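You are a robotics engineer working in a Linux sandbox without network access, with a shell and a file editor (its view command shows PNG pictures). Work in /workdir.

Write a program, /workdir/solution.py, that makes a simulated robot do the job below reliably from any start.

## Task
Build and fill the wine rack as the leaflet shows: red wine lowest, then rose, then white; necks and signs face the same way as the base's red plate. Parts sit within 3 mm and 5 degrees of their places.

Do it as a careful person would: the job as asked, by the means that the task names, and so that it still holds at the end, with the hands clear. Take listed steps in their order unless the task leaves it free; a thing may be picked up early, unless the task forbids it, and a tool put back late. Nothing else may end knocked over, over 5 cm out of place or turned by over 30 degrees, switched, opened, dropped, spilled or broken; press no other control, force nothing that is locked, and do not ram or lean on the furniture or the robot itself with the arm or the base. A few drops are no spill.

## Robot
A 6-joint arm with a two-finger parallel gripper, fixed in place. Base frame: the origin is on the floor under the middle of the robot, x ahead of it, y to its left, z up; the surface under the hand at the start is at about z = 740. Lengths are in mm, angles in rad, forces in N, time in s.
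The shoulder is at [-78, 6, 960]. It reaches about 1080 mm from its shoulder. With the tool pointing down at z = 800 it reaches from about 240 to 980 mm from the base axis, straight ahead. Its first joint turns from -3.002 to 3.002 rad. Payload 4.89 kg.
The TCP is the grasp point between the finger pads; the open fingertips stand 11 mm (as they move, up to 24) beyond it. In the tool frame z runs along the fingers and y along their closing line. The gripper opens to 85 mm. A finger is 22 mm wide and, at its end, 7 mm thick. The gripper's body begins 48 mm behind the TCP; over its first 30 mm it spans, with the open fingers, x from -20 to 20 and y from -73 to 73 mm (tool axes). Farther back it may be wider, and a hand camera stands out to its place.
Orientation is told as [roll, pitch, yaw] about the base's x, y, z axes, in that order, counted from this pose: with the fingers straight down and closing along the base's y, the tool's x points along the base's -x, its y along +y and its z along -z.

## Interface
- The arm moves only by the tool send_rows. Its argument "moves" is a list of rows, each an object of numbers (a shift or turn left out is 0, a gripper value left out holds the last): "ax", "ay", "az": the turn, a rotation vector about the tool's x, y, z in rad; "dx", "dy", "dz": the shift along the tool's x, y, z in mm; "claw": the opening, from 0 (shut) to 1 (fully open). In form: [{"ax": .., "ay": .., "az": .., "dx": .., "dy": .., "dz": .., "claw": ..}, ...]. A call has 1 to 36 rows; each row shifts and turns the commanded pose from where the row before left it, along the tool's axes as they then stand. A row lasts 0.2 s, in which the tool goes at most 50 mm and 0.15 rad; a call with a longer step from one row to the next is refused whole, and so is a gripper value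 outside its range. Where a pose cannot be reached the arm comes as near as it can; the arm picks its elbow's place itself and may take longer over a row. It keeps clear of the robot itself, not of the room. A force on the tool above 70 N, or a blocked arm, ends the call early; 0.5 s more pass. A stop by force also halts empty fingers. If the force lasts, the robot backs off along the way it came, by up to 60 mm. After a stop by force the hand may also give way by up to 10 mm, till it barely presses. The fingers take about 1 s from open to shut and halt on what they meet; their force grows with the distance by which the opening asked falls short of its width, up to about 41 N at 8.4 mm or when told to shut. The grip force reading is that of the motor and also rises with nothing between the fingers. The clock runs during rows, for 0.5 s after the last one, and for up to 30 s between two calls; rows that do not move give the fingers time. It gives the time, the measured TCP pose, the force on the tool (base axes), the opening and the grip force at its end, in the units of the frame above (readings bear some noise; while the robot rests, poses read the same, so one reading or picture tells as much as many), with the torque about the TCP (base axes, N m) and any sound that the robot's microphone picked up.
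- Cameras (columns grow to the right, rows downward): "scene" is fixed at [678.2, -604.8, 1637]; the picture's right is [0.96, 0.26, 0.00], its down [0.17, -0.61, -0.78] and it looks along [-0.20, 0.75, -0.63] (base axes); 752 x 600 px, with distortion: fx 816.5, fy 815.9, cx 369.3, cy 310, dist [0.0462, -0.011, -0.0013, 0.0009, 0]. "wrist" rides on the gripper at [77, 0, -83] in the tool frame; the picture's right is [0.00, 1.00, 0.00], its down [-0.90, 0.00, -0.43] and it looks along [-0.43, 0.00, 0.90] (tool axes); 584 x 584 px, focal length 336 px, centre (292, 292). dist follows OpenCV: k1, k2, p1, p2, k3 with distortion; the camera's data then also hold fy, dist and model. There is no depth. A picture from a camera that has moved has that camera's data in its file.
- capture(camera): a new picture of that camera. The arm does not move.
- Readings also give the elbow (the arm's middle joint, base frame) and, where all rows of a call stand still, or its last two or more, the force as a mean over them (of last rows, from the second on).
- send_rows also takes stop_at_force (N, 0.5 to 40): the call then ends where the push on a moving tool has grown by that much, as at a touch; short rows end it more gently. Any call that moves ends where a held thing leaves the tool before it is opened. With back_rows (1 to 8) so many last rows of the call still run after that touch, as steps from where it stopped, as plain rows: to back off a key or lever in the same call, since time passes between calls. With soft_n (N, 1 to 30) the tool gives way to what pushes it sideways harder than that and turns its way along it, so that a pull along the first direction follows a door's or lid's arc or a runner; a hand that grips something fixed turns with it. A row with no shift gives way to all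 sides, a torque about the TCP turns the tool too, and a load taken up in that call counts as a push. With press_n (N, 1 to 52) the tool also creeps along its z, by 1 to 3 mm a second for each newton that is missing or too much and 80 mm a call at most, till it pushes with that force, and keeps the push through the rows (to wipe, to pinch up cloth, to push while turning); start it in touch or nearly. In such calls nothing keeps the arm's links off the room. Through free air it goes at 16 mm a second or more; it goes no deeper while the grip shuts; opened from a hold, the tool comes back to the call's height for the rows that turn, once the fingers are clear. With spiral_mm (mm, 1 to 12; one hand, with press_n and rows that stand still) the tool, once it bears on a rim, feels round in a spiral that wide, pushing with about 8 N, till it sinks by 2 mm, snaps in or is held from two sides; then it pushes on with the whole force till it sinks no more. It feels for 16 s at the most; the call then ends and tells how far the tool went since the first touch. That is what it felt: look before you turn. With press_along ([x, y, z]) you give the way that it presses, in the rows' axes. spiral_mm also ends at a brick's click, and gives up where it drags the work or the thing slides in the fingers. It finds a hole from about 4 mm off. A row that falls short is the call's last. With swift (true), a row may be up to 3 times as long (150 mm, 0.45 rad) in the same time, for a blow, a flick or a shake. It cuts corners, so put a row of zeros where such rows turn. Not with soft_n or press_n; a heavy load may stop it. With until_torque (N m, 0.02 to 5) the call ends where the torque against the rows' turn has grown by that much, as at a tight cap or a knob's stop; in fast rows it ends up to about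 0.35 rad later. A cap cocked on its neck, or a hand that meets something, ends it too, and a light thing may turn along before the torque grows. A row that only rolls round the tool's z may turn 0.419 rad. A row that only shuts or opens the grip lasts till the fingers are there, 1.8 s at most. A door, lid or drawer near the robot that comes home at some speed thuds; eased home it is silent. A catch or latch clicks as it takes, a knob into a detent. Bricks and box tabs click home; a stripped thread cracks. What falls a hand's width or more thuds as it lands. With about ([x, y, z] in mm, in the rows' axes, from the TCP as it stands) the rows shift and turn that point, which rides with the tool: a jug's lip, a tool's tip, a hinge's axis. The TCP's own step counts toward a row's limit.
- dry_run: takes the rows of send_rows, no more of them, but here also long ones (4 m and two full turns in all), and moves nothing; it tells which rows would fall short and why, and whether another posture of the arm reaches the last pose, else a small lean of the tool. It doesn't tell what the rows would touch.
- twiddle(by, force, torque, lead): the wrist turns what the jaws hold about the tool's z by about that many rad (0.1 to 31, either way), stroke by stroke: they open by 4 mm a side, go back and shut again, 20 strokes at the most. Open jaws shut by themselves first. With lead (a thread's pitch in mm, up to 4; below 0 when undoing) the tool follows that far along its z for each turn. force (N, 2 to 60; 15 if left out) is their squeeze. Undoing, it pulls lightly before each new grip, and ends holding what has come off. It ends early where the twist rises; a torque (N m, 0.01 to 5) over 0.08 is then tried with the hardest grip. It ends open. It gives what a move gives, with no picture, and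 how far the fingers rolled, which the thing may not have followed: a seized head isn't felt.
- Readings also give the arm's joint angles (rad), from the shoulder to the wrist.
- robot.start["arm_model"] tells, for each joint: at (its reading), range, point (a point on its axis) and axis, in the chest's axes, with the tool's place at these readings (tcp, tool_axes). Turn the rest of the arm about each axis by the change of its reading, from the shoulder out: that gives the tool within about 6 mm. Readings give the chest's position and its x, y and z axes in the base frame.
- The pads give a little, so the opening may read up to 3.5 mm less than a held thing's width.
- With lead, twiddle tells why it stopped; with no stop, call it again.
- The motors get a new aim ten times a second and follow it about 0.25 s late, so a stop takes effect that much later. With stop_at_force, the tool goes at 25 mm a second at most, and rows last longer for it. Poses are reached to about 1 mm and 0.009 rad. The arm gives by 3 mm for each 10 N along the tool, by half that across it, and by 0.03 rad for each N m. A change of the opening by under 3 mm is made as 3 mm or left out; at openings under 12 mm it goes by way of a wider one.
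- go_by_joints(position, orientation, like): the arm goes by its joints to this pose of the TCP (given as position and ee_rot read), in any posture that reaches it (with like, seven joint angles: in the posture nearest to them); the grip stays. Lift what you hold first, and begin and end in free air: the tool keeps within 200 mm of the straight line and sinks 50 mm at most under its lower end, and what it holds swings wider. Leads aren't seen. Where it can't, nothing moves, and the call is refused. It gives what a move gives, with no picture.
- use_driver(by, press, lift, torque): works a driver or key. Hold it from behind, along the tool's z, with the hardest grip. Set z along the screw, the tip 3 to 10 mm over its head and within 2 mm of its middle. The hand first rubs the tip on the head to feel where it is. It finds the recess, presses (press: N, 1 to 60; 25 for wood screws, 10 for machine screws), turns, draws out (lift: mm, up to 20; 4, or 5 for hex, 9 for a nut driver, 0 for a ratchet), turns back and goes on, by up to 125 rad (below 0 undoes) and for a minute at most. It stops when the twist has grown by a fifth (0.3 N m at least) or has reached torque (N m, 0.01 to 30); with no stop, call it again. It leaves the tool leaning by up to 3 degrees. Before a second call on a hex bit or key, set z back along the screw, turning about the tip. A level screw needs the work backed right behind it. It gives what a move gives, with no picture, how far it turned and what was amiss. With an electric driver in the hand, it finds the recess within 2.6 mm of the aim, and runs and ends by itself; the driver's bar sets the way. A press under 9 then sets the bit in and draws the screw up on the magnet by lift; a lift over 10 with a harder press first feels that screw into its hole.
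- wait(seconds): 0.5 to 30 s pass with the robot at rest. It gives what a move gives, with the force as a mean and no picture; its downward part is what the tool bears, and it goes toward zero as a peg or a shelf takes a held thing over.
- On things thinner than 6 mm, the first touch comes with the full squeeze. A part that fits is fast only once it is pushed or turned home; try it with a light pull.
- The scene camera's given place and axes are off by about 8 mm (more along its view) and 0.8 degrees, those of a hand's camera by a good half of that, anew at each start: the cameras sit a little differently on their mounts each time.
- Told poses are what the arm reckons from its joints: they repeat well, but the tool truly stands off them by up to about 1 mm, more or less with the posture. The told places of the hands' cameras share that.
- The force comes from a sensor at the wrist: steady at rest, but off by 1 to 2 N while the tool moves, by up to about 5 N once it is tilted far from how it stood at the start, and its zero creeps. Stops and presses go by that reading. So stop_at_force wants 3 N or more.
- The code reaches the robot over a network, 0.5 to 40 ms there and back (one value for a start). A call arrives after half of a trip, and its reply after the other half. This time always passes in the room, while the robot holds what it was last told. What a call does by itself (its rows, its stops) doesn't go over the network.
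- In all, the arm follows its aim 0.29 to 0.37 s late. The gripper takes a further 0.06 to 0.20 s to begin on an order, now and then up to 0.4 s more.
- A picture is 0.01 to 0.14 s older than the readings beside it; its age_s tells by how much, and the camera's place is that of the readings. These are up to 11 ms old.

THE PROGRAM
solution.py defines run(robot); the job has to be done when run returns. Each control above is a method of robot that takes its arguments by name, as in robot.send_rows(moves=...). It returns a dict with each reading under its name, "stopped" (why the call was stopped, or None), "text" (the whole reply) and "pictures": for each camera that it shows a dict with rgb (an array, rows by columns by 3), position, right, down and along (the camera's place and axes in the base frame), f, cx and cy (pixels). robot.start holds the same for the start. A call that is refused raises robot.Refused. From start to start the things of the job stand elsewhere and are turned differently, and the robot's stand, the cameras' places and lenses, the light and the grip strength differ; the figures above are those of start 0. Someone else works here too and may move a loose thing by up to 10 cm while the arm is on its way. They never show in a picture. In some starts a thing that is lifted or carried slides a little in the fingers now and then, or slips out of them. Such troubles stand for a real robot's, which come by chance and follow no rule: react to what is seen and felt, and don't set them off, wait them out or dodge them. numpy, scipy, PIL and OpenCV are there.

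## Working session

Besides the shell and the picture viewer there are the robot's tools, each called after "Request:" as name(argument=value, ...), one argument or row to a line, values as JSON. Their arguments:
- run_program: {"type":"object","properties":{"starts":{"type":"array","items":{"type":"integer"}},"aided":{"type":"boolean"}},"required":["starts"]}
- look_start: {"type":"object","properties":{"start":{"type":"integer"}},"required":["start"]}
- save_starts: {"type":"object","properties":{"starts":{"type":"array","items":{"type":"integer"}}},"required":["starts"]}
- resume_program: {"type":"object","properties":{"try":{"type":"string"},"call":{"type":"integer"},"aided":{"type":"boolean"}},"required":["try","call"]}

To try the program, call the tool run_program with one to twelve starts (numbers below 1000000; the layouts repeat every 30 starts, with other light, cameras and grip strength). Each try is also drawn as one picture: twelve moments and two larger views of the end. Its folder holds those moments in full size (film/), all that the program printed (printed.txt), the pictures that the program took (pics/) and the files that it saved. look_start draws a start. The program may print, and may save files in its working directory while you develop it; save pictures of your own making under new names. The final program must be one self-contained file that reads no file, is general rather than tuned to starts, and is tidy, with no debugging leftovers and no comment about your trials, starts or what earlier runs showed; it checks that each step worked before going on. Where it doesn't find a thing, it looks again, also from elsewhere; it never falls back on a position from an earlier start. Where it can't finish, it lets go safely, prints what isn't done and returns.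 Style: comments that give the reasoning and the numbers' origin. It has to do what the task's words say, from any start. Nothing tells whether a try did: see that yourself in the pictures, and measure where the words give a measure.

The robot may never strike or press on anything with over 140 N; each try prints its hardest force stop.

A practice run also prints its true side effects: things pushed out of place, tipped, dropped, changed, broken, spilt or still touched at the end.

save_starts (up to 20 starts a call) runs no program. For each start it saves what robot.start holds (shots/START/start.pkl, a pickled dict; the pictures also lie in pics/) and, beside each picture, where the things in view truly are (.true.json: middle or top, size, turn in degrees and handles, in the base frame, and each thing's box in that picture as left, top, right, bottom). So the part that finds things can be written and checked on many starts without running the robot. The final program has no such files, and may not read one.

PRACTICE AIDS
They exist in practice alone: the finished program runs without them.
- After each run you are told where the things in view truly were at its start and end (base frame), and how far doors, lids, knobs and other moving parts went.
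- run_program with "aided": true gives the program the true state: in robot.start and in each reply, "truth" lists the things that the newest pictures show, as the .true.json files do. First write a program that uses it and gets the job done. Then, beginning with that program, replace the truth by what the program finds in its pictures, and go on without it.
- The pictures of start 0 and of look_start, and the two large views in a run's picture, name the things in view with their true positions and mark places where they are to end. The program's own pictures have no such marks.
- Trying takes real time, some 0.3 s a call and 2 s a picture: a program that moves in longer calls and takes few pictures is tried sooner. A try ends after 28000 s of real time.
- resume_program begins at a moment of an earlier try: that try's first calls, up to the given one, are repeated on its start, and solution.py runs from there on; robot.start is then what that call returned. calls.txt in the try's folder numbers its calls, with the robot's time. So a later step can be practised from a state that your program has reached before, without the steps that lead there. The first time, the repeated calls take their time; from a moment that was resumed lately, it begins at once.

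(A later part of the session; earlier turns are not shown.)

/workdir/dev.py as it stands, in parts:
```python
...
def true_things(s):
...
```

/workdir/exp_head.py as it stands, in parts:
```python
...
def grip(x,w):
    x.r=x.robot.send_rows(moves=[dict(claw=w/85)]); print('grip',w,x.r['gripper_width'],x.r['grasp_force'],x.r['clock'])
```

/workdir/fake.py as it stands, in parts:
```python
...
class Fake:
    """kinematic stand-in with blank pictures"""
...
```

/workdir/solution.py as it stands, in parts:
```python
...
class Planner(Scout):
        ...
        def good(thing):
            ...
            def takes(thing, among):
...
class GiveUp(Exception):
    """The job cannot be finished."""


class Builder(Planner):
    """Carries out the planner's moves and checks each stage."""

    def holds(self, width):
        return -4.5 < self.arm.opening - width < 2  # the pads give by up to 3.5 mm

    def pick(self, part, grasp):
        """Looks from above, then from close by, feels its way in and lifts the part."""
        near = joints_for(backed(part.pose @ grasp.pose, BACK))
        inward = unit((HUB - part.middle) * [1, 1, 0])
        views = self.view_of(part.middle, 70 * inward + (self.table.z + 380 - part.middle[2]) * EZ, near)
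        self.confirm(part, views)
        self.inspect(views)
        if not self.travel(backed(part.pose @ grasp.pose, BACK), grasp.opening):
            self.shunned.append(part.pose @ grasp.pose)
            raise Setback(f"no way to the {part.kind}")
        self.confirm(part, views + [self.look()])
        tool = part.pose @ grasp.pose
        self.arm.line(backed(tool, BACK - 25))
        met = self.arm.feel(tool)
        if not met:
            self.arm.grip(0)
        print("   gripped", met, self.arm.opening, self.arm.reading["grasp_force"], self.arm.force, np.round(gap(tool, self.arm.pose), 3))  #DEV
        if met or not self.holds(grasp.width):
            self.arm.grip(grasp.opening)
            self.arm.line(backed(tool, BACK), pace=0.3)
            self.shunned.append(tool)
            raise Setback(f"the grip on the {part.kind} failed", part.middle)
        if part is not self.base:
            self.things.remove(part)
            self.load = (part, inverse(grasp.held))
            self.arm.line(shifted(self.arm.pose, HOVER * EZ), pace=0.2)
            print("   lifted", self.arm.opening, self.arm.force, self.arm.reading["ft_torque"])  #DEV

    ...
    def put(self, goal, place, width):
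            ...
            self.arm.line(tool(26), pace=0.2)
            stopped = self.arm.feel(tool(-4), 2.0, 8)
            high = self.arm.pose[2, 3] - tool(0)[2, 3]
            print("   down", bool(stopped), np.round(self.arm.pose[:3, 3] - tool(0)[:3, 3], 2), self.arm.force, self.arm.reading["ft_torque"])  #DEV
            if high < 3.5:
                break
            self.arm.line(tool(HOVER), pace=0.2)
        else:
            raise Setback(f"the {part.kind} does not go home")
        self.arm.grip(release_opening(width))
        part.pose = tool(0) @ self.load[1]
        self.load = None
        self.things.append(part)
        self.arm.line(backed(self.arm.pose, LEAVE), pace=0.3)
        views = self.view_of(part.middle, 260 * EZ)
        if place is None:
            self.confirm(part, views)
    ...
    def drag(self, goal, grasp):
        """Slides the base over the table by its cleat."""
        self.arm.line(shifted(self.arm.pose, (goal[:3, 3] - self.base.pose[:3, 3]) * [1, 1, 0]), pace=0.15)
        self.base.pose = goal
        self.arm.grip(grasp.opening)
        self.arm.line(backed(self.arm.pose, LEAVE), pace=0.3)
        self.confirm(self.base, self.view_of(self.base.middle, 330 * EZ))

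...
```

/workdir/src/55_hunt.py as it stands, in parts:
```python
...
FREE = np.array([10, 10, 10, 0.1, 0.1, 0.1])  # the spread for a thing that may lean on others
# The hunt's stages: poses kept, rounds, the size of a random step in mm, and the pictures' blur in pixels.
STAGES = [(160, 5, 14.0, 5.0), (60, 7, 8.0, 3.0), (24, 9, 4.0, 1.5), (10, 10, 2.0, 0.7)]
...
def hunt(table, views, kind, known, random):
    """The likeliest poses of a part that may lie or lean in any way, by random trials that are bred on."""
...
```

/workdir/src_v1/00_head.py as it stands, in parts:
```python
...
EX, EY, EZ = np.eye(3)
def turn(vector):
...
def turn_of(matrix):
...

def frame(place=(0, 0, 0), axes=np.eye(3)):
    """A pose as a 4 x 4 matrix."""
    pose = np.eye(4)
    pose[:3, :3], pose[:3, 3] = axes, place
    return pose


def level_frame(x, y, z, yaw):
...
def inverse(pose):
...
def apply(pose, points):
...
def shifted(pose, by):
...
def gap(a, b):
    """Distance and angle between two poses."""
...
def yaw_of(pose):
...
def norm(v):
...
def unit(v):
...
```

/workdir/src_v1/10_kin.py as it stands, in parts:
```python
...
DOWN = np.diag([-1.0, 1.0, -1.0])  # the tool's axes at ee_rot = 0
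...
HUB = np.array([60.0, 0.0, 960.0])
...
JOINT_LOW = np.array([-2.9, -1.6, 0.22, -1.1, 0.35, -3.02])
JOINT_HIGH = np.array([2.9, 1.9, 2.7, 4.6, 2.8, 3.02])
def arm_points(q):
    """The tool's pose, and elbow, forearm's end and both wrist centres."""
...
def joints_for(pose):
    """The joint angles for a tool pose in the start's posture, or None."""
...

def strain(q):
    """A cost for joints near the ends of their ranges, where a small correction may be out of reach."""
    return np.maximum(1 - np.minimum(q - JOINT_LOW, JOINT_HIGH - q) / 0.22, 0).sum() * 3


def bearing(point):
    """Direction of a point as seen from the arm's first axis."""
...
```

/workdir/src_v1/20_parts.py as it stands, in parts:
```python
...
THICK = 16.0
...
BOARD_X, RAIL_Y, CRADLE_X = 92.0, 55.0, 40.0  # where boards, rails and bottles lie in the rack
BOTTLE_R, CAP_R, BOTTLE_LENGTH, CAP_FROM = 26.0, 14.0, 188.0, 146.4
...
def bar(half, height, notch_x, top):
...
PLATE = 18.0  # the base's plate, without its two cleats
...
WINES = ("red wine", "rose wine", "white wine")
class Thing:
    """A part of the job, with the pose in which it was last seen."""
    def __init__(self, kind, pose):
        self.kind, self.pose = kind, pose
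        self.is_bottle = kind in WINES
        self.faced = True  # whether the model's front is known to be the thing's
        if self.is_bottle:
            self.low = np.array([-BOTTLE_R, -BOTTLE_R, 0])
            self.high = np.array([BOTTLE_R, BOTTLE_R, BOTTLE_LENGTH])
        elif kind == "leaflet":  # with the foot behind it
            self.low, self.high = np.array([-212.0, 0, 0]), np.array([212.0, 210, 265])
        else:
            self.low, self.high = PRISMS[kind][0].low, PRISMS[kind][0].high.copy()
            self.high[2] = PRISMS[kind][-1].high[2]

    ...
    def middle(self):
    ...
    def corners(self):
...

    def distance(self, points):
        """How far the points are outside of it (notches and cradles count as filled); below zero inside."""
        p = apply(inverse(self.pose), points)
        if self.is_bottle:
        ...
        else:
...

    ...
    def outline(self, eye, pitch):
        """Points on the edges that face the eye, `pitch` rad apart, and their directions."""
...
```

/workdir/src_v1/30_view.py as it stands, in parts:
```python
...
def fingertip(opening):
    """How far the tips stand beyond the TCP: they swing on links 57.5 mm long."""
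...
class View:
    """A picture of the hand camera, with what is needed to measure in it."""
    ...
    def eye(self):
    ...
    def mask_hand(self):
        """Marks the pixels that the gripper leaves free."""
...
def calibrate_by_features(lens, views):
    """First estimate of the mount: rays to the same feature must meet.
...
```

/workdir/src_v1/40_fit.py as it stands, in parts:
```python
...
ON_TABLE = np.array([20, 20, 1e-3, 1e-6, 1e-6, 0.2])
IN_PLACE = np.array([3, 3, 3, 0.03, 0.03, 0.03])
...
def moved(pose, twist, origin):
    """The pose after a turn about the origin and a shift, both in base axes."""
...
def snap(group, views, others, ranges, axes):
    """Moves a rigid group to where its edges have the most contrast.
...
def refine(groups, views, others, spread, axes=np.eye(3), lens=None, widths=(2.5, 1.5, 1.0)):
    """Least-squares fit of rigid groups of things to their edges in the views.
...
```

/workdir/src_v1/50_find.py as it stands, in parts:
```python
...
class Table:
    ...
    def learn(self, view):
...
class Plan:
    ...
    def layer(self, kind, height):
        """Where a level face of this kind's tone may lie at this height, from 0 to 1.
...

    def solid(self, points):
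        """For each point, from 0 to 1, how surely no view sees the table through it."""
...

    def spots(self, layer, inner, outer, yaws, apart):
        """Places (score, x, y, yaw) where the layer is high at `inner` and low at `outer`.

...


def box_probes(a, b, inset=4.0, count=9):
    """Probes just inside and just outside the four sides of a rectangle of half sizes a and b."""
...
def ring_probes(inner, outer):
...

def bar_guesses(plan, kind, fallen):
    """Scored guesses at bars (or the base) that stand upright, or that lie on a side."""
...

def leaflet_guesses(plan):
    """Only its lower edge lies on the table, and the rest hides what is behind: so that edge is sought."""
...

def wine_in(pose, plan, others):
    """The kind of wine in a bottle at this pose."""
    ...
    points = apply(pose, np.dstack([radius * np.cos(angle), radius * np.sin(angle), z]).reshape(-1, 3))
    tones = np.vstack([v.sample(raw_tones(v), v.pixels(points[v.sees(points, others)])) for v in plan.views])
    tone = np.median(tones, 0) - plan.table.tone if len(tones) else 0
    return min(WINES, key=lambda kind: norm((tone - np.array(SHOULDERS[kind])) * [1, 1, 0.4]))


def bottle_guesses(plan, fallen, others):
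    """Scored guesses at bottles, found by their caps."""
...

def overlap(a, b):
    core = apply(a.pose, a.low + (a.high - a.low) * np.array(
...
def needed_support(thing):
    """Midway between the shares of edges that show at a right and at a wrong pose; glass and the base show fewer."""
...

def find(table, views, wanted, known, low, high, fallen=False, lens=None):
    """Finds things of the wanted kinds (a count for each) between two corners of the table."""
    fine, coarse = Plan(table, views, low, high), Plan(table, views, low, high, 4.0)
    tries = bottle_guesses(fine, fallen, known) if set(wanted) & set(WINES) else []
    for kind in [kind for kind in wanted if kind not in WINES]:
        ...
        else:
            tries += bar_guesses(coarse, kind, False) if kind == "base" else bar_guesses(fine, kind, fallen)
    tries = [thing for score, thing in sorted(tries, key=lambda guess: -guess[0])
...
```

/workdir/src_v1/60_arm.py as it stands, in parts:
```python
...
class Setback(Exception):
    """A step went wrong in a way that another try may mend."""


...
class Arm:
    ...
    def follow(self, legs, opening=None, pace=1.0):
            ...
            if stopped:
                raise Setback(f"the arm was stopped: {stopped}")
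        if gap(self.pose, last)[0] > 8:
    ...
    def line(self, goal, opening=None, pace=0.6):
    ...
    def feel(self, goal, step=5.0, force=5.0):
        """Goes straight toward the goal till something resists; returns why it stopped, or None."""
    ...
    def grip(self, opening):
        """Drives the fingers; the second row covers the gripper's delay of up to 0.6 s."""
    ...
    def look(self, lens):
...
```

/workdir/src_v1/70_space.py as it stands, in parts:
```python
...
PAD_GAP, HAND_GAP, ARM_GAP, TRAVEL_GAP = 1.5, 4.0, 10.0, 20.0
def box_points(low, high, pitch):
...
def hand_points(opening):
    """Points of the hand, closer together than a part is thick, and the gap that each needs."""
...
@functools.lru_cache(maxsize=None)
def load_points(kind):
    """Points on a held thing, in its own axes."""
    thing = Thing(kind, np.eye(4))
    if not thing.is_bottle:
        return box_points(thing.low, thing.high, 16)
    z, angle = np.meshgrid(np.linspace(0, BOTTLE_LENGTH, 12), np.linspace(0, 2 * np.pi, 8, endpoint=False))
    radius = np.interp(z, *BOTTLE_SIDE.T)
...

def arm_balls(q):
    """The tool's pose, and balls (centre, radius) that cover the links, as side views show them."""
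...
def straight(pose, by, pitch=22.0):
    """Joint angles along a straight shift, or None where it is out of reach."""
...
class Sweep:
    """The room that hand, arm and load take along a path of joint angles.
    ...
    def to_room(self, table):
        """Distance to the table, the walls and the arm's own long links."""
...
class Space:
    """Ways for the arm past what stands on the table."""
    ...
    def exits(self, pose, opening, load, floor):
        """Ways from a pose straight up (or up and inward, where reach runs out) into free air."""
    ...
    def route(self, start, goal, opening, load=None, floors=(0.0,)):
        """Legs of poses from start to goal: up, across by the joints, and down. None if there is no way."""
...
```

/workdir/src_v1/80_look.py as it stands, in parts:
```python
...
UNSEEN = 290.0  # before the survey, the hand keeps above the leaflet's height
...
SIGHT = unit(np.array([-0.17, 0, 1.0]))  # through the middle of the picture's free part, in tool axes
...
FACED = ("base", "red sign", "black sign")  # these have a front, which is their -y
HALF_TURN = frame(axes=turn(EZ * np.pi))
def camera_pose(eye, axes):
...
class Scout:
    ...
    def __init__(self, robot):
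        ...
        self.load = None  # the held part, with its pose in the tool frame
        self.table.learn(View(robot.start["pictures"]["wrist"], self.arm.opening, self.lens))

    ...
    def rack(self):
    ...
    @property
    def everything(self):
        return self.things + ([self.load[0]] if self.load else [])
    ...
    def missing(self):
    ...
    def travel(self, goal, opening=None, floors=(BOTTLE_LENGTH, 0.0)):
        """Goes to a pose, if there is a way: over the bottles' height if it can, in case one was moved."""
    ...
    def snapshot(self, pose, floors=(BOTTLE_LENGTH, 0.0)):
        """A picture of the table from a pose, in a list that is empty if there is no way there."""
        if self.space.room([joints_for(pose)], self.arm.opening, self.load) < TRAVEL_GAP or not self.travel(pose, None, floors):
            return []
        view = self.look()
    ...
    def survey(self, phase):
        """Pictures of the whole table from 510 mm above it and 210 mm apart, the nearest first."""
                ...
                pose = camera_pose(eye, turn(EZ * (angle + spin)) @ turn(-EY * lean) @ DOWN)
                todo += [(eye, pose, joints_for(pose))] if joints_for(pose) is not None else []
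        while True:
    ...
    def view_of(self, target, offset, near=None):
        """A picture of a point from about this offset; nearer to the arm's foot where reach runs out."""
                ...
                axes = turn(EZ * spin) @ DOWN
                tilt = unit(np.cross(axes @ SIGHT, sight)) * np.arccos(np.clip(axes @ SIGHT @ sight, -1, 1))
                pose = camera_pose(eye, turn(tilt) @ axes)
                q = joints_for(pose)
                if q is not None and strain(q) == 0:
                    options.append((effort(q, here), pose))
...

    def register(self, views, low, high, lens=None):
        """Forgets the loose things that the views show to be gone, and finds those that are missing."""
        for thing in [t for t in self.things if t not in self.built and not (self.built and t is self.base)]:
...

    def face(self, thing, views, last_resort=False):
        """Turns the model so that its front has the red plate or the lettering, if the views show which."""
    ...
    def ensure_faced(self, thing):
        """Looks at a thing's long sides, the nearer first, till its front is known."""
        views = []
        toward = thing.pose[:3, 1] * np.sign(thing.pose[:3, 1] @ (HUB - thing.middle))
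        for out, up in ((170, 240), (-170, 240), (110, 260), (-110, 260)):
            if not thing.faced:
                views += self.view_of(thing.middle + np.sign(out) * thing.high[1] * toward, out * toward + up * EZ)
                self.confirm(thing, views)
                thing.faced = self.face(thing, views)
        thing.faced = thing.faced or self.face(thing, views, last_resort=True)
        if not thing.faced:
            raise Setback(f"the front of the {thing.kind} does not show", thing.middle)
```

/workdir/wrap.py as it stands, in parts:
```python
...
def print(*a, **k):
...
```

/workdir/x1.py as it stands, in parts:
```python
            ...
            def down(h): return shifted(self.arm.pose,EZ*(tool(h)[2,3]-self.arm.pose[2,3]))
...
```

View /workdir/v/a.png

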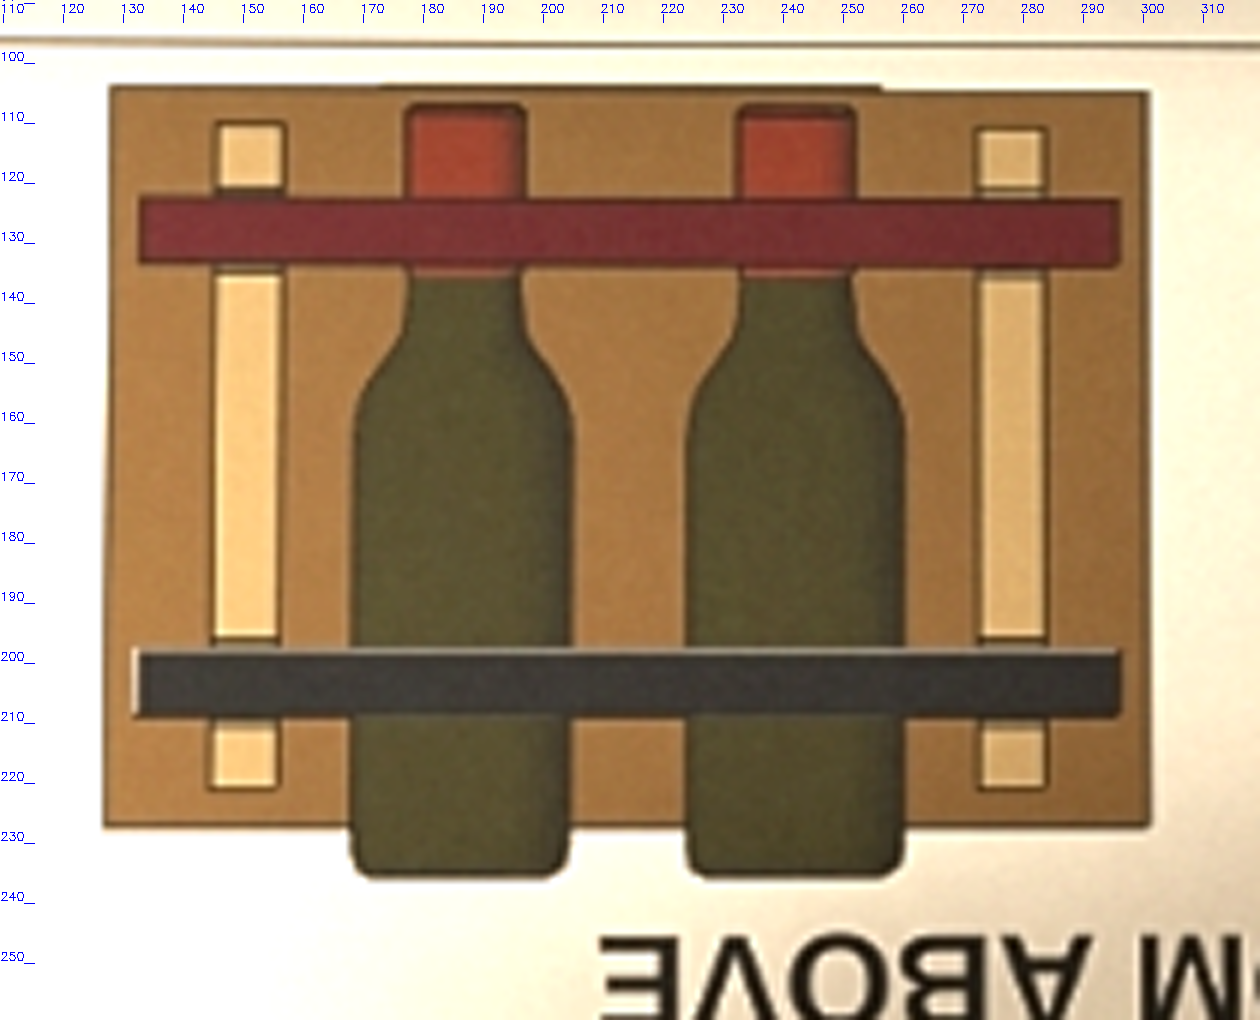

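```bash
cd /workdir && python - <<'EOF'
import re
def sub(f,a,b,n=1):
    s=open(f).read(); assert s.count(a)>=1,(f,a); assert n==0 or s.count(a)==n,(f,a,s.count(a)); open(f,'w').write(s.replace(a,b))
# geometry
sub('src/00_head.py','''def frame(place''','''def turn_onto(a, b):
    """The least turn that takes one unit vector to another."""
    axis = np.cross(a, b) if a @ b > -0.9999 else EX
    return turn(unit(axis) * np.arccos(np.clip(a @ b, -1, 1)))


def frame(place''')
sub('src/10_kin.py','''def strain(q):
    """A cost for joints near the ends of their ranges, where a small correction may be out of reach."""
    return np.maximum(1 - np.minimum(q - JOINT_LOW, JOINT_HIGH - q) / 0.22, 0).sum() * 3
''','''def strain(q):
    """A cost for joints near the ends of their ranges, where a small correction may be out of reach."""
    spare = np.minimum(q - JOINT_LOW, JOINT_HIGH - q)
    return np.maximum(1 - spare / 0.22, 0).sum() * 3 if spare.min() > 0.03 else np.inf
''')
sub('src/20_parts.py','''        self.faced = True  # whether the model's front is known to be the thing's
''','''        self.faced = True  # whether the model's front is known to be the thing's
        self.level = True  # whether it rests squarely on the table, on whichever side
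        self.misfits = 0  # how often it was found to sit badly in the rack
''')
sub('src/20_parts.py','''    def distance(self, points):''','''    def resting(self, up):
        """Its pose over the origin of a table, with this direction of its own pointing up."""
        axes = turn_onto(up, EZ)
        height = BOTTLE_R if self.is_bottle and abs(up[2]) < 0.5 else np.abs(up) @ (self.high - self.low) / 2
        return frame(height * EZ - axes @ (self.low + self.high) / 2, axes)

    def distance(self, points):''')
# find: only standing things
s=open('src/50_find.py').read()
a=s.index('def bar_guesses'); b=s.index('def leaflet_guesses')
s=s[:a]+'''def bar_guesses(plan, kind):
    """Scored guesses at bars that stand upright, or at the base."""
    length, thick, tall = Thing(kind, np.eye(4)).high
    height = {"base": PLATE, "oak rail": 31.0, "dark rail": 40.0}.get(kind, tall)  # the tops' mean heights
    size = np.array([length, thick])
    spots = plan.spots(plan.layer(kind, height), *box_probes(*size), np.radians(np.arange(0, 180, 2)), size * 0.8 + 6)
    return [(score, Thing(kind, level_frame(x, y, plan.table.z, yaw))) for score, x, y, yaw in spots]


'''+s[b:]
a=s.index('def bottle_guesses'); b=s.index('def overlap')
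s=s[:a]+'''def bottle_guesses(plan, others):
    """Scored guesses at standing bottles, found by their caps."""
    spots = plan.spots(plan.layer("cap", BOTTLE_LENGTH - 6), *ring_probes(CAP_R - 5, CAP_R + 8), [0.0], 40)
    poses = [(score, level_frame(x, y, plan.table.z, 0)) for score, x, y, _ in spots]
    return [(score, Thing(wine_in(pose, plan.table, plan.views, others), pose)) for score, pose in poses]


'''+s[b:]
a=s.index('    def solid(self'); b=s.index('    def spots(self')
s=s[:a]+s[b:]
s=s.replace('def wine_in(pose, plan, others):','def wine_in(pose, table, views, others):').replace('others)])) for v in plan.views])','others)])) for v in views])').replace('np.median(tones, 0) - plan.table.tone','np.median(tones, 0) - table.tone')
s=s.replace('low, high, fallen=False, lens=None):\n    """Finds things','low, high, lens=None):\n    """Finds upright things').replace('bottle_guesses(fine, fallen, known)','bottle_guesses(fine, known)')
s=s.replace('bar_guesses(coarse, kind, False) if kind == "base" else bar_guesses(fine, kind, fallen)','bar_guesses(coarse if kind == "base" else fine, kind)')
open('src/50_find.py','w').write(s)
open('src/55_hunt.py','a').write('''def square(thing, table):
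    """Sets a fitted pose squarely on the table if it is that, within the fit's error."""
    if thing.kind == "side board" and thing.pose[2, 2] < 0:  # it is the same either way up
        thing.pose = thing.pose @ upside_down(thing)
    up = thing.pose[2, :3]
    k = np.abs(up).argmax()
    rest = thing.resting(unit(up * [1, 1, 0]) if thing.is_bottle and k < 2 else np.eye(3)[k] * np.sign(up[k]))
    level = Thing(thing.kind, level_frame(*thing.middle[:2], table.z, yaw_of(thing.pose @ inverse(rest))) @ rest)
    thing.level = norm(level.corners() - thing.corners()).max() < (4.0 if thing.is_bottle else 2.5)
    if thing.level:
        thing.pose = level.pose


def upside_down(thing):
    return frame(thing.high[2] * EZ, turn(EX * np.pi))


def find_fallen(table, views, wanted, known, random):
    """The part of a wanted kind that shows best, however it lies; None if none does."""
    best, best_merit = None, 0.0
    for kind in {WINES[0] if kind in WINES else kind for kind in wanted if kind not in ("base", "leaflet")}:
        guesses = hunt(table, views, kind, known, random)
        for score, thing in guesses[:6]:
            if score < max(1.2, 0.6 * guesses[0][0]):  # a part in one view scores about 1
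                break
            refine([[thing]], views, known, FREE, widths=(3, 2, 1.2, 1))
            share = support(thing, views, known)[0]
            print("   hunt", kind, round(float(score), 1), round(share, 2), thing.middle.round())  #DEV
            if share > needed_support(thing) + SURE and not any(overlap(thing, t) or overlap(t, thing) for t in known):
                if share + score / 50 > best_merit:
                    best, best_merit = thing, share + score / 50
    if best and best.is_bottle:  # a colour that is not missing would be a misreading
        best.kind = wine_in(best.pose, table, views, known, [kind for kind in wanted if kind in WINES])
    if best:
        square(best, table)
    return best


''')
sub('src/55_hunt.py','''# The hunt's stages''','''SURE = 0.15  # so much more support is asked of a pose that was picked from very many
# The hunt's stages''')
sub('src/50_find.py','def wine_in(pose, table, views, others):\n    """The kind of wine in a bottle at this pose."""','def wine_in(pose, table, views, others, kinds=WINES):\n    """Which of the kinds of wine a bottle at this pose holds."""')
sub('src/50_find.py','return min(WINES, key','return min(kinds, key')
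sub('src/60_arm.py','''    """A step went wrong in a way that another try may mend."""
''','''    """A step went wrong in a way that another try may mend; `place` is where things may have changed."""

    def __init__(self, message, place=None):
        super().__init__(message)
        self.place = place
''')
sub('src/60_arm.py','raise Setback(f"the arm was stopped: {stopped}")','raise Setback(f"the arm was stopped: {stopped}", self.pose[:3, 3])')
sub('src/70_space.py','''def load_points(kind):
    """Points on a held thing, in its own axes."""
    thing = Thing(kind, np.eye(4))
    if not thing.is_bottle:
        return box_points(thing.low, thing.high, 16)
''','''def load_points(kind, pitch=16):
    """Points on a part, in its own axes."""
    thing = Thing(kind, np.eye(4))
    if not thing.is_bottle:
        return box_points(thing.low, thing.high, pitch)
''')
sub('src/70_space.py','''def arm_balls(q):''','''def over(part, things):
    """Those of the things that keep a part from being lifted: it is raised past the deepest joint."""
    points = np.vstack([apply(part.pose, load_points(part.kind, 10)) + height * EZ for height in (25, 45)])
    return [t for t in things if t is not part and norm(t.middle - part.middle) < 350 and t.distance(points).min() < -2]


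def arm_balls(q):''')
# scout
s=open('src/80_look.py').read()
s=s.replace('''        self.table.learn(View(robot.start''','''        self.random = np.random.default_rng(0)
        self.table.learn(View(robot.start''')
s=s.replace('''        if self.space.room([joints_for(pose)], self.arm.opening, self.load) < TRAVEL_GAP or not self.travel(pose, None, floors):
            return []''','''        roomy = self.space.room([joints_for(pose)], self.arm.opening, self.load) >= TRAVEL_GAP
        if not (roomy and self.travel(pose, None, floors)):
            return []''')
s=s.replace('''                tilt = unit(np.cross(axes @ SIGHT, sight)) * np.arccos(np.clip(axes @ SIGHT @ sight, -1, 1))
                pose = camera_pose(eye, turn(tilt) @ axes)''','''                pose = camera_pose(eye, turn_onto(axes @ SIGHT, sight) @ axes)''')
s=s.replace('''                todo += [(eye, pose, joints_for(pose))] if joints_for(pose) is not None else []''','''                q = joints_for(pose)
                todo += [(eye, pose, q)] if q is not None and strain(q) < np.inf else []''')
a=s.index('    def register(self'); b=s.index('    def face(self')
s=s[:a]+'''    def add(self, things, views):
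        for thing in things:
            self.things.append(thing)
            thing.faced = thing.kind not in FACED or self.face(thing, views)

    def register(self, views, low, high, lens=None):
        """Forgets what the views show to be gone from between two corners of the table, and finds what is missing."""
        def shown(thing):
            within = np.all((thing.middle[:2] > low + 60) & (thing.middle[:2] < high - 60))
            return within and support(thing, views, self.things)[1] > 60

        if self.built and shown(self.base):
            if not self.locate(self.rack, views):
                snap(self.rack, views, self.things, {0: 20, 1: 20, 5: 0.1}, np.eye(3))
                self.locate(self.rack, views)
            self.audit(views)
        for thing in [t for t in self.things if t not in (self.rack if self.built else [])]:
            if shown(thing) and not self.locate([thing], views, extra=0 if thing.kind == "leaflet" else SURE):
                self.things.remove(thing)
        if not self.things:  # at first all stands upright
            self.add(find(self.table, views, self.missing(), [], low, high, lens), views)
        while self.missing():
            thing = find_fallen(self.table, views, self.missing(), self.things, self.random)
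            found = [thing] if thing else find(self.table, views, self.missing(), self.things, low, high)
            if not found:
                break
            self.add(found, views)
            for thing in found: print("   found", thing.kind, thing.middle.round(), thing.pose[2, :3].round(2), thing.level)  #DEV

    def take_stock(self):
        """Surveys the table; once more, from other places, if something is missing."""
        for phase in (0.0, 0.5):
            views = self.survey(phase)
            fresh = self.lens.doubt > 3 and len(views) > 2
            if fresh:
                calibrate_by_features(self.lens, views)
                self.lens.doubt = 3.0
                for view in views:
                    view.mask_hand()
            if views:
                self.register(views, self.table.hull.min(0) - 60, self.table.hull.max(0) + 60,
                              self.lens if fresh else None)
            if not self.missing():
                return

    def search(self, place):
        """Looks round a place where something has changed, and then everywhere if need be."""
        centre, views = np.r_[place[:2], self.table.z + 30], []
        for angle in bearing(centre) + (self.random.random() + np.arange(5)) * 0.4 * np.pi:
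            offset = np.array([130 * np.cos(angle), 130 * np.sin(angle), 410])
            views += self.view_of(centre, offset) or self.view_of(centre, offset + 120 * EZ)
        if views:
            self.register(views, centre[:2] - 300, centre[:2] + 300)
        if self.missing():
            self.take_stock()

    def locate(self, group, views, spread=None, extra=0.0):
        """Fits a rigid group anew; leaves it as it was, and says so, if it isn't there."""
        before = [t.pose for t in group]
        if spread is None:
            spread = ON_TABLE if group[0].level else IN_PLACE
        refine([group], views, self.everything, spread, widths=(4, 2.5, 1.5, 1))
        share, count = self.support(group, views)
        print("   locate", group[0].kind, len(group), round(share, 2), count, np.round(gap(before[0], group[0].pose), 3))  #DEV
        if share > needed_support(group[0]) + extra:
            return True
        for thing, pose in zip(group, before):
            thing.pose = pose
        return False

    def support(self, group, views):
        shares, counts = np.array([support(t, views, self.everything) for t in group]).T
        return shares @ counts / max(counts.sum(), 1), counts.sum()

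    def confirm(self, thing, views):
        """Fits a thing anew. The newest view must agree by itself, as it may have moved since the others."""
        group = self.group(thing)
        found = self.locate(group, views)
        share, count = self.support(group, views[-1:])
        if not found or (count > 40 and share < needed_support(thing) - 0.1):
            raise Setback(f"the {thing.kind} is not where it was", thing.middle)

    def inspect(self, views):
        """Checks that nothing else in these views has been moved."""
        for thing in [t for t in self.things if t not in self.built and t.kind != "leaflet"]:
            share, count = self.support(self.group(thing), views)
            if count > 60 and share < needed_support(thing) - 0.12:
                self.confirm(thing, views)

    def audit(self, views, newest=None):
        """Measures the rack's topmost parts; one that sits badly counts as loose again.

        The task allows 3 mm. A new part has to do better, which leaves room for
        the measurement's error; if a second try does no better, a little less is asked.
        """
        for part in reversed(list(self.built)):
            if over(part, list(self.built)) or support(part, views, self.everything)[1] < 40:
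                continue
            right = Thing(part.kind, part.pose)
            found = self.locate([part], views, CRADLED if part.is_bottle else IN_PLACE)
            allowed = min(1.6 + 0.4 * part.misfits, 2.6) if part is newest else 2.8
            axes = self.base.pose[:3, :3]  #DEV
            print("   sits" if part is newest else "   still", part.kind, found, np.round(axes.T @ (part.middle - right.middle), 2), np.round(axes.T @ turn_of(part.pose[:3, :3] @ right.pose[:3, :3].T), 3))  #DEV
            if found and norm(part.middle - right.middle) < allowed and gap(part.pose, right.pose)[1] < allowed / 45:
                part.pose = right.pose
            else:
                print(f"The {part.kind} does not sit well.")
                part.misfits += 1
                del self.built[part]

'''+s[b:]
s=s.replace('''        toward = thing.pose[:3, 1] * np.sign(thing.pose[:3, 1] @ (HUB - thing.middle))
        for out, up in ((170, 240), (-170, 240), (110, 260), (-110, 260)):
            if not thing.faced:
                views += self.view_of(thing.middle + np.sign(out) * thing.high[1] * toward, out * toward + up * EZ)
                self.confirm(thing, views)
                thing.faced = self.face(thing, views)
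''','''        toward = thing.pose[:3, 1] * np.sign(thing.pose[:3, 1] @ (HUB - thing.middle))
        for out, up in ((170, 240), (-170, 240), (110, 260), (-110, 260), (200, 340), (-200, 340)):
            new = [] if thing.faced else self.view_of(
                thing.middle + np.sign(out) * thing.high[1] * toward, out * toward + up * EZ)
            if new:
                views += new
                self.confirm(thing, views)
                thing.faced = self.face(thing, views)
''')
open('src/80_look.py','w').write(s)
sub('src/40_fit.py','SWAY = ','CRADLED = np.array([3, 3, 1e-3, 1e-6, 1e-6, 0.03])  # a bottle\'s contour tells its height poorly\nSWAY = ')
EOF
cat > src/85_plan.py <<'EOF'
# ---------------------------------------------------------------- the leaflet

LEVEL_PITCH, RAIL_Z, BOARD_Z, BOTTLE_Z = 78.0, 24.0, 48.0, 72.0  # from the notches' and cradles' depths
BOTTLE_FOOT_Y = 102.0  # measured in the leaflet's drawing from above


def leaflet_steps(base):
    """The kinds of part in their order, each with its place in the base's axes (front is -y).

    Of two like parts the farther goes first, so that the hand need not reach over the other.
    """
    far = 1.0 if base.pose[:3, 0] @ (base.middle - HUB) > 0 else -1.0
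    steps = []
    for level, wine in enumerate(WINES):
        z = level * LEVEL_PITCH
        steps += [("oak rail", level_frame(0, RAIL_Y, z + RAIL_Z, 0)),
                  ("dark rail", level_frame(0, -RAIL_Y, z + RAIL_Z, 0))]
        steps += [(wine, frame((side * CRADLE_X, BOTTLE_FOOT_Y, z + BOTTLE_Z), turn(EX * np.pi / 2)))
                  for side in (far, -far)]
        steps += [("side board", level_frame(side * BOARD_X, 0, z + BOARD_Z, np.pi / 2)) for side in (far, -far)]
    top = len(WINES) * LEVEL_PITCH + RAIL_Z
    return steps + [("black sign", level_frame(0, RAIL_Y, top, 0)), ("red sign", level_frame(0, -RAIL_Y, top, 0))]


# ---------------------------------------------------------------- grasps

BACK = 85.0  # the empty hand comes in from this far along its fingers
LEAVE = 45.0  # and draws back this far after letting go
HOVER = 34.0  # a part is measured this high over its place; the deepest joint overlaps by 20 mm
# `pose` is the tool's in the part's axes as the hand comes in, `held` once the pads have squared the part.
Grasp = collections.namedtuple("Grasp", "cost pose held opening width")


def pinch(cost, centre, axes, opening, width, roll=0.0):
    """A grasp with the pads' working middle, 12 mm beyond the TCP, at this point."""
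    rolled = turn(EX * roll) @ axes
    return Grasp(cost, frame(centre - 12 * rolled[:, 2], rolled), frame(centre - 12 * axes[:, 2], axes), opening, width)


def turned(grasp, by):
    return grasp._replace(pose=by @ grasp.pose, held=by @ grasp.held)


def top_grasps(thing):
    """Across a bar's thickness, from above, with the camera toward -x: it sees about 95 mm along the bar."""
    if "sign" in thing.kind:  # a sign has no notch on top, so its end must show
        places = [(-30, 0), (-48, 1), (-66, 3)]
    elif thing.kind == "side board":
        places = [(0, 0), (-25, 1), (12, 1)]
    else:  # a rail is full height only between its cradles and beside its notches
        places = [(0, 0), (-70, 4)]
    # Beyond the reach of the upright hand it leans over the bar, which then tips into the pads.
    styles = [(10, 29, 0, 0), (4, 23, 0, 2.5)] + [
        (7, (THICK + 24 * np.sin(roll)) / np.cos(roll) + 9, side * roll, 4 + 10 * roll)
        for roll in np.radians([12, 22, 32, 40]) for side in (-1, 1)]
    for (x, extra), lean, (deep, opening, roll, odd) in itertools.product(
            places, np.radians([0, 15, -15, 30, -30, 45, -45]), styles):
        if roll == 0 or abs(lean) < 0.3:
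            yield pinch(extra + odd + 4 * abs(lean), np.array([x, 0, thing.high[2] - deep]),
                        turn(EY * lean) @ DOWN, opening, THICK, roll)


def under_grasps(thing):
    """For a bar that has landed upside down."""
    return [turned(grasp, upside_down(thing)) for grasp in top_grasps(thing)]


def side_grasps(thing):
    """Across the height of a bar that lies on its side, where both of its edges are straight.

    The fingertips' lowest corner stays 3 mm short of the far face, or more where the bar leans.
    """
    places = {"side board": (25, 72)}.get(thing.kind, (35, 66, 108) if "sign" in thing.kind else (72, 108))
    height, sideways = thing.high[2], np.array([EX, EZ, -EY]).T
    for x, lean, spin, (reach, spare, odd) in itertools.product(
            (0, *places, *np.negative(places)), np.radians([0, 22, -22, 45, -45]), (0, np.pi),
            ((5, 13, 0), (5, 7, 1.5), (1, 8, 2.5), (-2, 7, 4))):
        axes = turn(EZ * lean) @ sideways @ turn(EZ * spin)
        tip = (reach - 11 * abs(np.sin(lean))) / np.cos(lean)
        centre = np.array([x, 0, height / 2]) + (tip + 12 - fingertip(height)) * axes[:, 2]
        if abs(lean) < 0.5 or reach > 0:
            yield pinch(abs(x) / 30 + odd, centre, axes, height + spare, height)


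def body_grasps(_):
    """Across a bottle's body near its centre of weight, at an angle to its axis.

    The steeper the angle, the higher the grasp must be for the palm to pass the shoulder.
    The camera is on the side where the bottle slants away from it.
    """
    for (angle, z, cost), (opening, odd) in itertools.product(
            [(90, 80, 0), (76, 84, 0.2), (62, 88, 0.4), (53, 96, 1.2), (45, 100, 2), (104, 76, 0.5), (118, 72, 1)],
            [(74, 0), (60, 3)]):
        for spin in [0] * (angle <= 90) + [np.pi] * (angle >= 90):
            axes = turn(-EY * np.radians(angle)) @ DOWN @ turn(EZ * spin)
            yield pinch(cost + odd, z * EZ + 9 * axes[:, 2], axes, opening, 2 * BOTTLE_R)


def cap_grasps(_):
    """Only to move a standing bottle, whose weight then hangs below the pads."""
    for angle in np.radians([0, 15, 30, 45]):
        yield pinch(3 * angle, 166 * EZ, turn(-EY * angle) @ DOWN, 50, 2 * CAP_R)


def cleat_grasps(_):
    """On a cleat of the base, with the fingertips 3 mm over its plate."""
    for y, lean, yaw in itertools.product((0, 25, -25), np.radians([0, 20, -20]), (np.pi / 2, -np.pi / 2)):
        yield pinch(abs(y) / 25 + 4 * abs(lean), np.array([BOARD_X, y, PLATE + 15 + 10 * abs(lean)]),
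                    turn(EZ * yaw) @ turn(EY * lean) @ DOWN, 30, THICK)


@functools.lru_cache(maxsize=None)
def grasps(kind, *families):
    """These families' grasps, or those that can set a part in the rack; the best first."""
    thing, found = Thing(kind, np.eye(4)), []
    for family in families or [body_grasps if thing.is_bottle else top_grasps]:
        for grasp in family(thing):
            points, gaps = hand_points(round(grasp.width))
            if thing.distance(apply(grasp.held, points[gaps > PAD_GAP])).min() > 0:  # only the pads may touch
                found += [grasp, turned(grasp, HALF_TURN)] if "sign" in kind else [grasp]
    return sorted(found, key=lambda grasp: grasp.cost)


def alike(thing):
    """The turns about its own z that leave a part as it was."""
    if thing.is_bottle:
        return [frame(axes=turn(EZ * angle)) for angle in np.radians(np.arange(0, 360, 12))]
    return [np.eye(4)] if "sign" in thing.kind else [np.eye(4), HALF_TURN]


# A way to rest on the table: the moves that the rack is then still away, the part's
# own direction that points up, the grasps that bring it there and those that lead on.
Rest = collections.namedtuple("Rest", "moves up grasps onward")


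def rests(kind):
    """A fallen bar can't be set upright in one go, as a finger would be under it. With the hand
    slanted along it, it is stood on its end; there a slanted grasp across its thickness is free."""
    final = grasps(kind)
    handy = [grasp for grasp in final if grasp.cost < 2.5]
    if kind in WINES:
        return [Rest(1, -EX, final, handy), Rest(2, EZ, grasps(kind, cap_grasps), handy + grasps(kind, cap_grasps))]

    def slanted(options):
        return [grasp for grasp in options if abs(grasp.held[0, 2]) > 0.6 and grasp.cost < 4.5]

    side, under = grasps(kind, side_grasps), grasps(kind, under_grasps)
    signs = (1, -1) if "sign" in kind else (1,)
    return ([Rest(1, EZ, final, handy)]
            + [Rest(2, sign * EX, grasps(kind, side_grasps, under_grasps), slanted(final)) for sign in signs]
            + [Rest(3, sign * EY, side, slanted(side)) for sign in signs] + [Rest(3, -EZ, under, slanted(under))])


def backed(tool, by):
    return shifted(tool, -by * tool[:3, 2])


def release_opening(width):
    return width + 11


# ---------------------------------------------------------------- choosing the next move

# A stretch of a move: its cost, the loose things in its way, and the room that it needs.
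Leg = collections.namedtuple("Leg", "cost blockers sweep")
NO_LEG = Leg(np.inf, [], None)
# A part's move to a goal pose; `place` is set if that is in the rack.
Move = collections.namedtuple("Move", "cost part grasp goal place legs", defaults=(None,) * 4 + ((),))
NO_MOVE = Move(np.inf)
DETOUR = 9.0  # the cost of an extra move, on the scale on which a 15 degree lean costs 1


def cheapest(moves):
    return min([NO_MOVE, *moves], key=lambda move: move.cost)


class Track:
    """The room that a thing needs as it is slid over the table, with some to spare."""

    def __init__(self, thing, by, spare):
        shares = np.linspace(0, 1, int(norm(by) / 20) + 2)[1:]
        self.points = np.vstack([apply(thing.pose, load_points(thing.kind)) + share * by for share in shares])
        self.spare = spare

    def to(self, thing):
        return thing.distance(self.points).min() - self.spare


class Planner(Scout):
    """Chooses what to move next, by which grasp, and where to."""

    def __init__(self, robot):
        super().__init__(robot)
        self.shunned = []  # tool poses that were tried and failed
        self.in_reach = {}  # parts that the full rack leaves within reach, with the pose checked

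    @property
    def leaflet(self):
        return [t for t in self.things if t.kind == "leaflet"]

    @property
    def fixed(self):
        return self.rack + self.leaflet

    @property
    def loose(self):
        fixed = self.fixed
        return [t for t in self.things if t not in fixed]

    def steps_left(self):
        return [(kind, place) for kind, place in leaflet_steps(self.base)
                if not any(np.allclose(place[:3, 3], taken[:3, 3]) for taken in self.built.values())]

    def leg(self, tool, back, opening, part, fixed, loose, margin=0.0):
        """The cost of coming to a tool pose along the fingers and leaving it upward, or the reverse."""
        if tool[2, 2] > 0.02 or any(np.all(np.less(gap(tool, other), (6, 0.1))) for other in self.shunned):
            return NO_LEG
        along = straight(tool, -back * tool[:3, 2])
        up = along and straight(tool, HOVER * EZ)
        if not up:
            return NO_LEG
        path = along + up[1:]
        sweep = Sweep(path, opening)
        room = sweep.to_room(self.table)
        for thing in fixed:
            room = room if room < margin or thing is part else min(room, sweep.to(thing))
        if room < margin:
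            return NO_LEG
        rooms = {thing: sweep.to(thing) for thing in loose if thing is not part}
        blockers = [thing for thing in rooms if rooms[thing] < 0]
        room = min([room] + [r for r in rooms.values() if r >= 0])
        return Leg(max(0, 9 - room) / 3 + max(map(strain, path)) + DETOUR * len(blockers), blockers, sweep)

    def best_put(self, part, goal, held, width, fixed, loose):
        """The best leg to set a part at the goal, and the turn of the part that it takes."""
        best = (NO_LEG, None)
        for spin in alike(part):
            tool = goal @ spin @ held
            uneven = 4 * abs(tool[2, 1])  # a level grip lets go evenly
            if uneven < best[0].cost:
                leg = self.leg(tool, LEAVE, release_opening(width), part, fixed, loose)
                if leg.cost + uneven < best[0].cost:
                    best = (leg._replace(cost=leg.cost + uneven), spin)
        return best

    def best_pick(self, part, grasp, fixed, loose, margin=0.0):
        """The best leg to take a part by a grasp, and that grasp as turned for it."""
        best = (NO_LEG, None)
        for spin in alike(part):
            tool = part.pose @ spin @ grasp.pose
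            uneven = 4 * abs(tool[2, 1]) * part.is_bottle
            if uneven < best[0].cost:
                leg = self.leg(tool, BACK, grasp.opening, part, fixed, loose, margin)
                if leg.cost + uneven < best[0].cost:
                    best = (leg._replace(cost=leg.cost + uneven), turned(grasp, spin))
        return best

    def best_move(self, parts, goal, options, picks=None):
        """The cheapest move of one of the parts to the goal; `picks` keeps results for further goals."""
        best, fixed, loose, picks = NO_MOVE, self.fixed, self.loose, {} if picks is None else picks
        points = apply(goal, load_points(parts[0].kind))
        there = [t for t in loose if t.distance(points).min() < 3]
        hindering = {part: over(part, loose) + [t for t in there if t is not part]
                     for part in parts if not over(part, fixed)}
        for (k, grasp), part in itertools.product(enumerate(options), hindering):
            # What the rack would shut off is used up first.
            bias = grasp.cost + (2.0 if part in self.in_reach else 0.0) + DETOUR * len(hindering[part])
            if bias >= best.cost:
                continue
            if (k, part) not in picks:
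                picks[k, part] = self.best_pick(part, grasp, fixed, loose)
            pick, chosen = picks[k, part]
            if bias + pick.cost < best.cost:
                put, _ = self.best_put(part, goal, grasp.held, grasp.width, fixed, loose)
                if bias + pick.cost + put.cost < best.cost:
                    legs = pick._replace(blockers=hindering[part] + pick.blockers), put
                    best = Move(bias + pick.cost + put.cost, part, chosen, goal, None, legs)
        return best

    def can_take(self, part, options, obstacles, margin):
        """Whether a part can be taken by one of these grasps with so much room to spare."""
        # Fingers that reach down beside a flat bar come near the table, whatever else is about.
        tight = not part.is_bottle and abs(part.pose[2, 1]) > 0.7
        for grasp, spin in itertools.product(options, alike(part)[::2 if part.is_bottle else 1]):
            leg = self.leg(part.pose @ spin @ grasp.pose, BACK, grasp.opening, part, obstacles, [], 0 if tight else margin)
            if leg.cost < (5 if tight else 4):
                return not over(part, obstacles)
        return False

    def fixed_after(self, steps):
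        return self.fixed + [Thing(kind, self.base.pose @ place) for kind, place in steps]

    def free_spots(self, part, up):
        """Poses on the table for a part with this side up, the roomiest and handiest first."""
        low, cell = self.table.hull.min(0), 10.0
        grid = np.dstack(np.meshgrid(*map(np.arange, low, self.table.hull.max(0), (cell, cell)), indexing="ij"))
        points = np.dstack([grid, np.full(grid.shape[:2], self.table.z + 15)])
        inside = np.array([self.table.inside(p) for p in grid.reshape(-1, 2)]).reshape(grid.shape[:2])
        # Keep well off the edge, over which a thing could roll or topple, and off the growing rack.
        clear = np.min([inside - (10 if up[2] else 60)] + [t.distance(points) - (45 if t is self.base else 0)
                                                           for t in self.things if t is not part], 0)
        yaws = [0.0] if part.is_bottle and up[2] else np.radians(np.arange(0, 360, 30))
        centres = grid[::3, ::3].reshape(-1, 2)
        reach = norm(centres - HUB[:2])
        scored = []
        for yaw in yaws:
            pose = level_frame(0, 0, self.table.z, yaw) @ part.resting(up)
            cells = np.round((centres[:, None] + apply(pose, load_points(part.kind))[:, :2] - low) / cell).astype(int)
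            room = clear[tuple(np.clip(cells, 0, np.array(clear.shape) - 1).transpose(2, 0, 1))].min(1)
            score = np.minimum(room, 90) - 0.15 * np.abs(reach - 620)
            score[(room < 24) | (reach < 380) | (reach > 900)] = -np.inf
            for _ in range(12 if len(yaws) > 1 else 40):
                k = score.argmax()
                if score[k] > -np.inf:
                    scored.append((score[k], shifted(pose, [*centres[k], 0])))
                    score[norm(centres - centres[k]) < 65] = -np.inf
        return [pose for _, pose in sorted(scored, key=lambda item: -item[0])]

    def move_aside(self, part, rest, good):
        """A move of the part to a rest on a free spot of which `good` approves."""
        best, picks, tried = NO_MOVE, {}, 0
        for count, spot in enumerate(self.free_spots(part, rest.up)):
            move = self.best_move([part], spot, rest.grasps, picks)
            if all(pick.cost == np.inf for pick, _ in picks.values()):
                break
            if move.cost < best.cost - 1 and good(Thing(part.kind, spot)):
                best = move
            tried += best.cost < np.inf
            if tried > 12 or (tried > 5 and not best.legs[1].blockers) or count > 80:
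                break
        return best

    def stow(self, part, steps, sweeps=()):
        """A move of the part to where it is out of these sweeps' way and stays within reach.

        If it can, it rests there as it does now; a bar is not left standing on its end.
        """
        full = self.fixed_after(steps)
        ways = [rest for rest in rests(part.kind) if part.is_bottle or not rest.up[0]]
        for rest in sorted(ways, key=lambda rest: -abs(rest.up[2]) * part.pose[2, 2] * rest.up[2] - 0.5 * (not rest.up[2])):
            move = self.move_aside(part, rest, lambda thing: all(sweep.to(thing) > 10 for sweep in sweeps)
                                   and self.can_take(thing, rest.onward, full, 10))
            if move.cost < np.inf:
                return move
        return NO_MOVE

    def detour(self, parts, goal, best):
        """A move on the table after which a part allows a grasp that its place needs, if that beats `best`."""
        fixed, loose, kind = self.fixed, self.loose, parts[0].kind
        finals = [(grasp.cost + self.best_put(parts[0], goal, grasp.held, grasp.width, fixed, [])[0].cost, grasp)
                  for grasp in grasps(kind)]
        least = min(cost for cost, _ in finals)
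        handy = [grasp for cost, grasp in finals if cost < least + 3]
        for rest, part in itertools.product(rests(kind), parts):
            others = fixed + [t for t in loose if t is not part]
            onward = handy if rest.moves == 1 else grasps(kind) if part.is_bottle else rest.onward
            if least + rest.moves * DETOUR < best.cost:
                move = self.move_aside(part, rest, lambda thing: self.can_take(thing, onward, others, 3))
                best = cheapest([best, move._replace(cost=move.cost + least + rest.moves * DETOUR)])
        return best

    def base_move(self, steps):
        """The shortest drag of the base that brings all its places within reach, if they are not."""
        base, loose, leaflet = self.base, self.loose, self.leaflet
        upper = [(Thing(kind, np.eye(4)), place) for kind, place in steps[-8:] if kind not in WINES]

        def serves(pose):
            return all(any(grasp.cost + self.best_put(part, pose @ place, grasp.held, THICK, leaflet, [])[0].cost < 5
                           for grasp in grasps(part.kind) if grasp.cost < 4) for part, place in upper[::-1])

        best = NO_MOVE
        for angle in [] if serves(base.pose) else bearing(base.middle) + np.radians([0, 20, -20, 40, -40, 60, -60]):
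            way = -np.array([np.cos(angle), np.sin(angle), 0])
            far = next((d for d in range(25, 351, 25) if serves(shifted(base.pose, d * way))), None)
            if far is None or min(map(self.table.inside, base.corners() + far * way)) < 20:
                continue
            track, goal = Track(base, far * way, 10), shifted(base.pose, far * way)
            if any(track.to(t) < 0 for t in leaflet):
                continue
            slide = Leg(far / 50, [t for t in loose if track.to(t) < 0], track)
            for grasp in grasps("base", cleat_grasps):
                bias = slide.cost + DETOUR * len(slide.blockers) + grasp.cost
                if bias < best.cost:
                    pick, chosen = self.best_pick(base, grasp, leaflet, loose)
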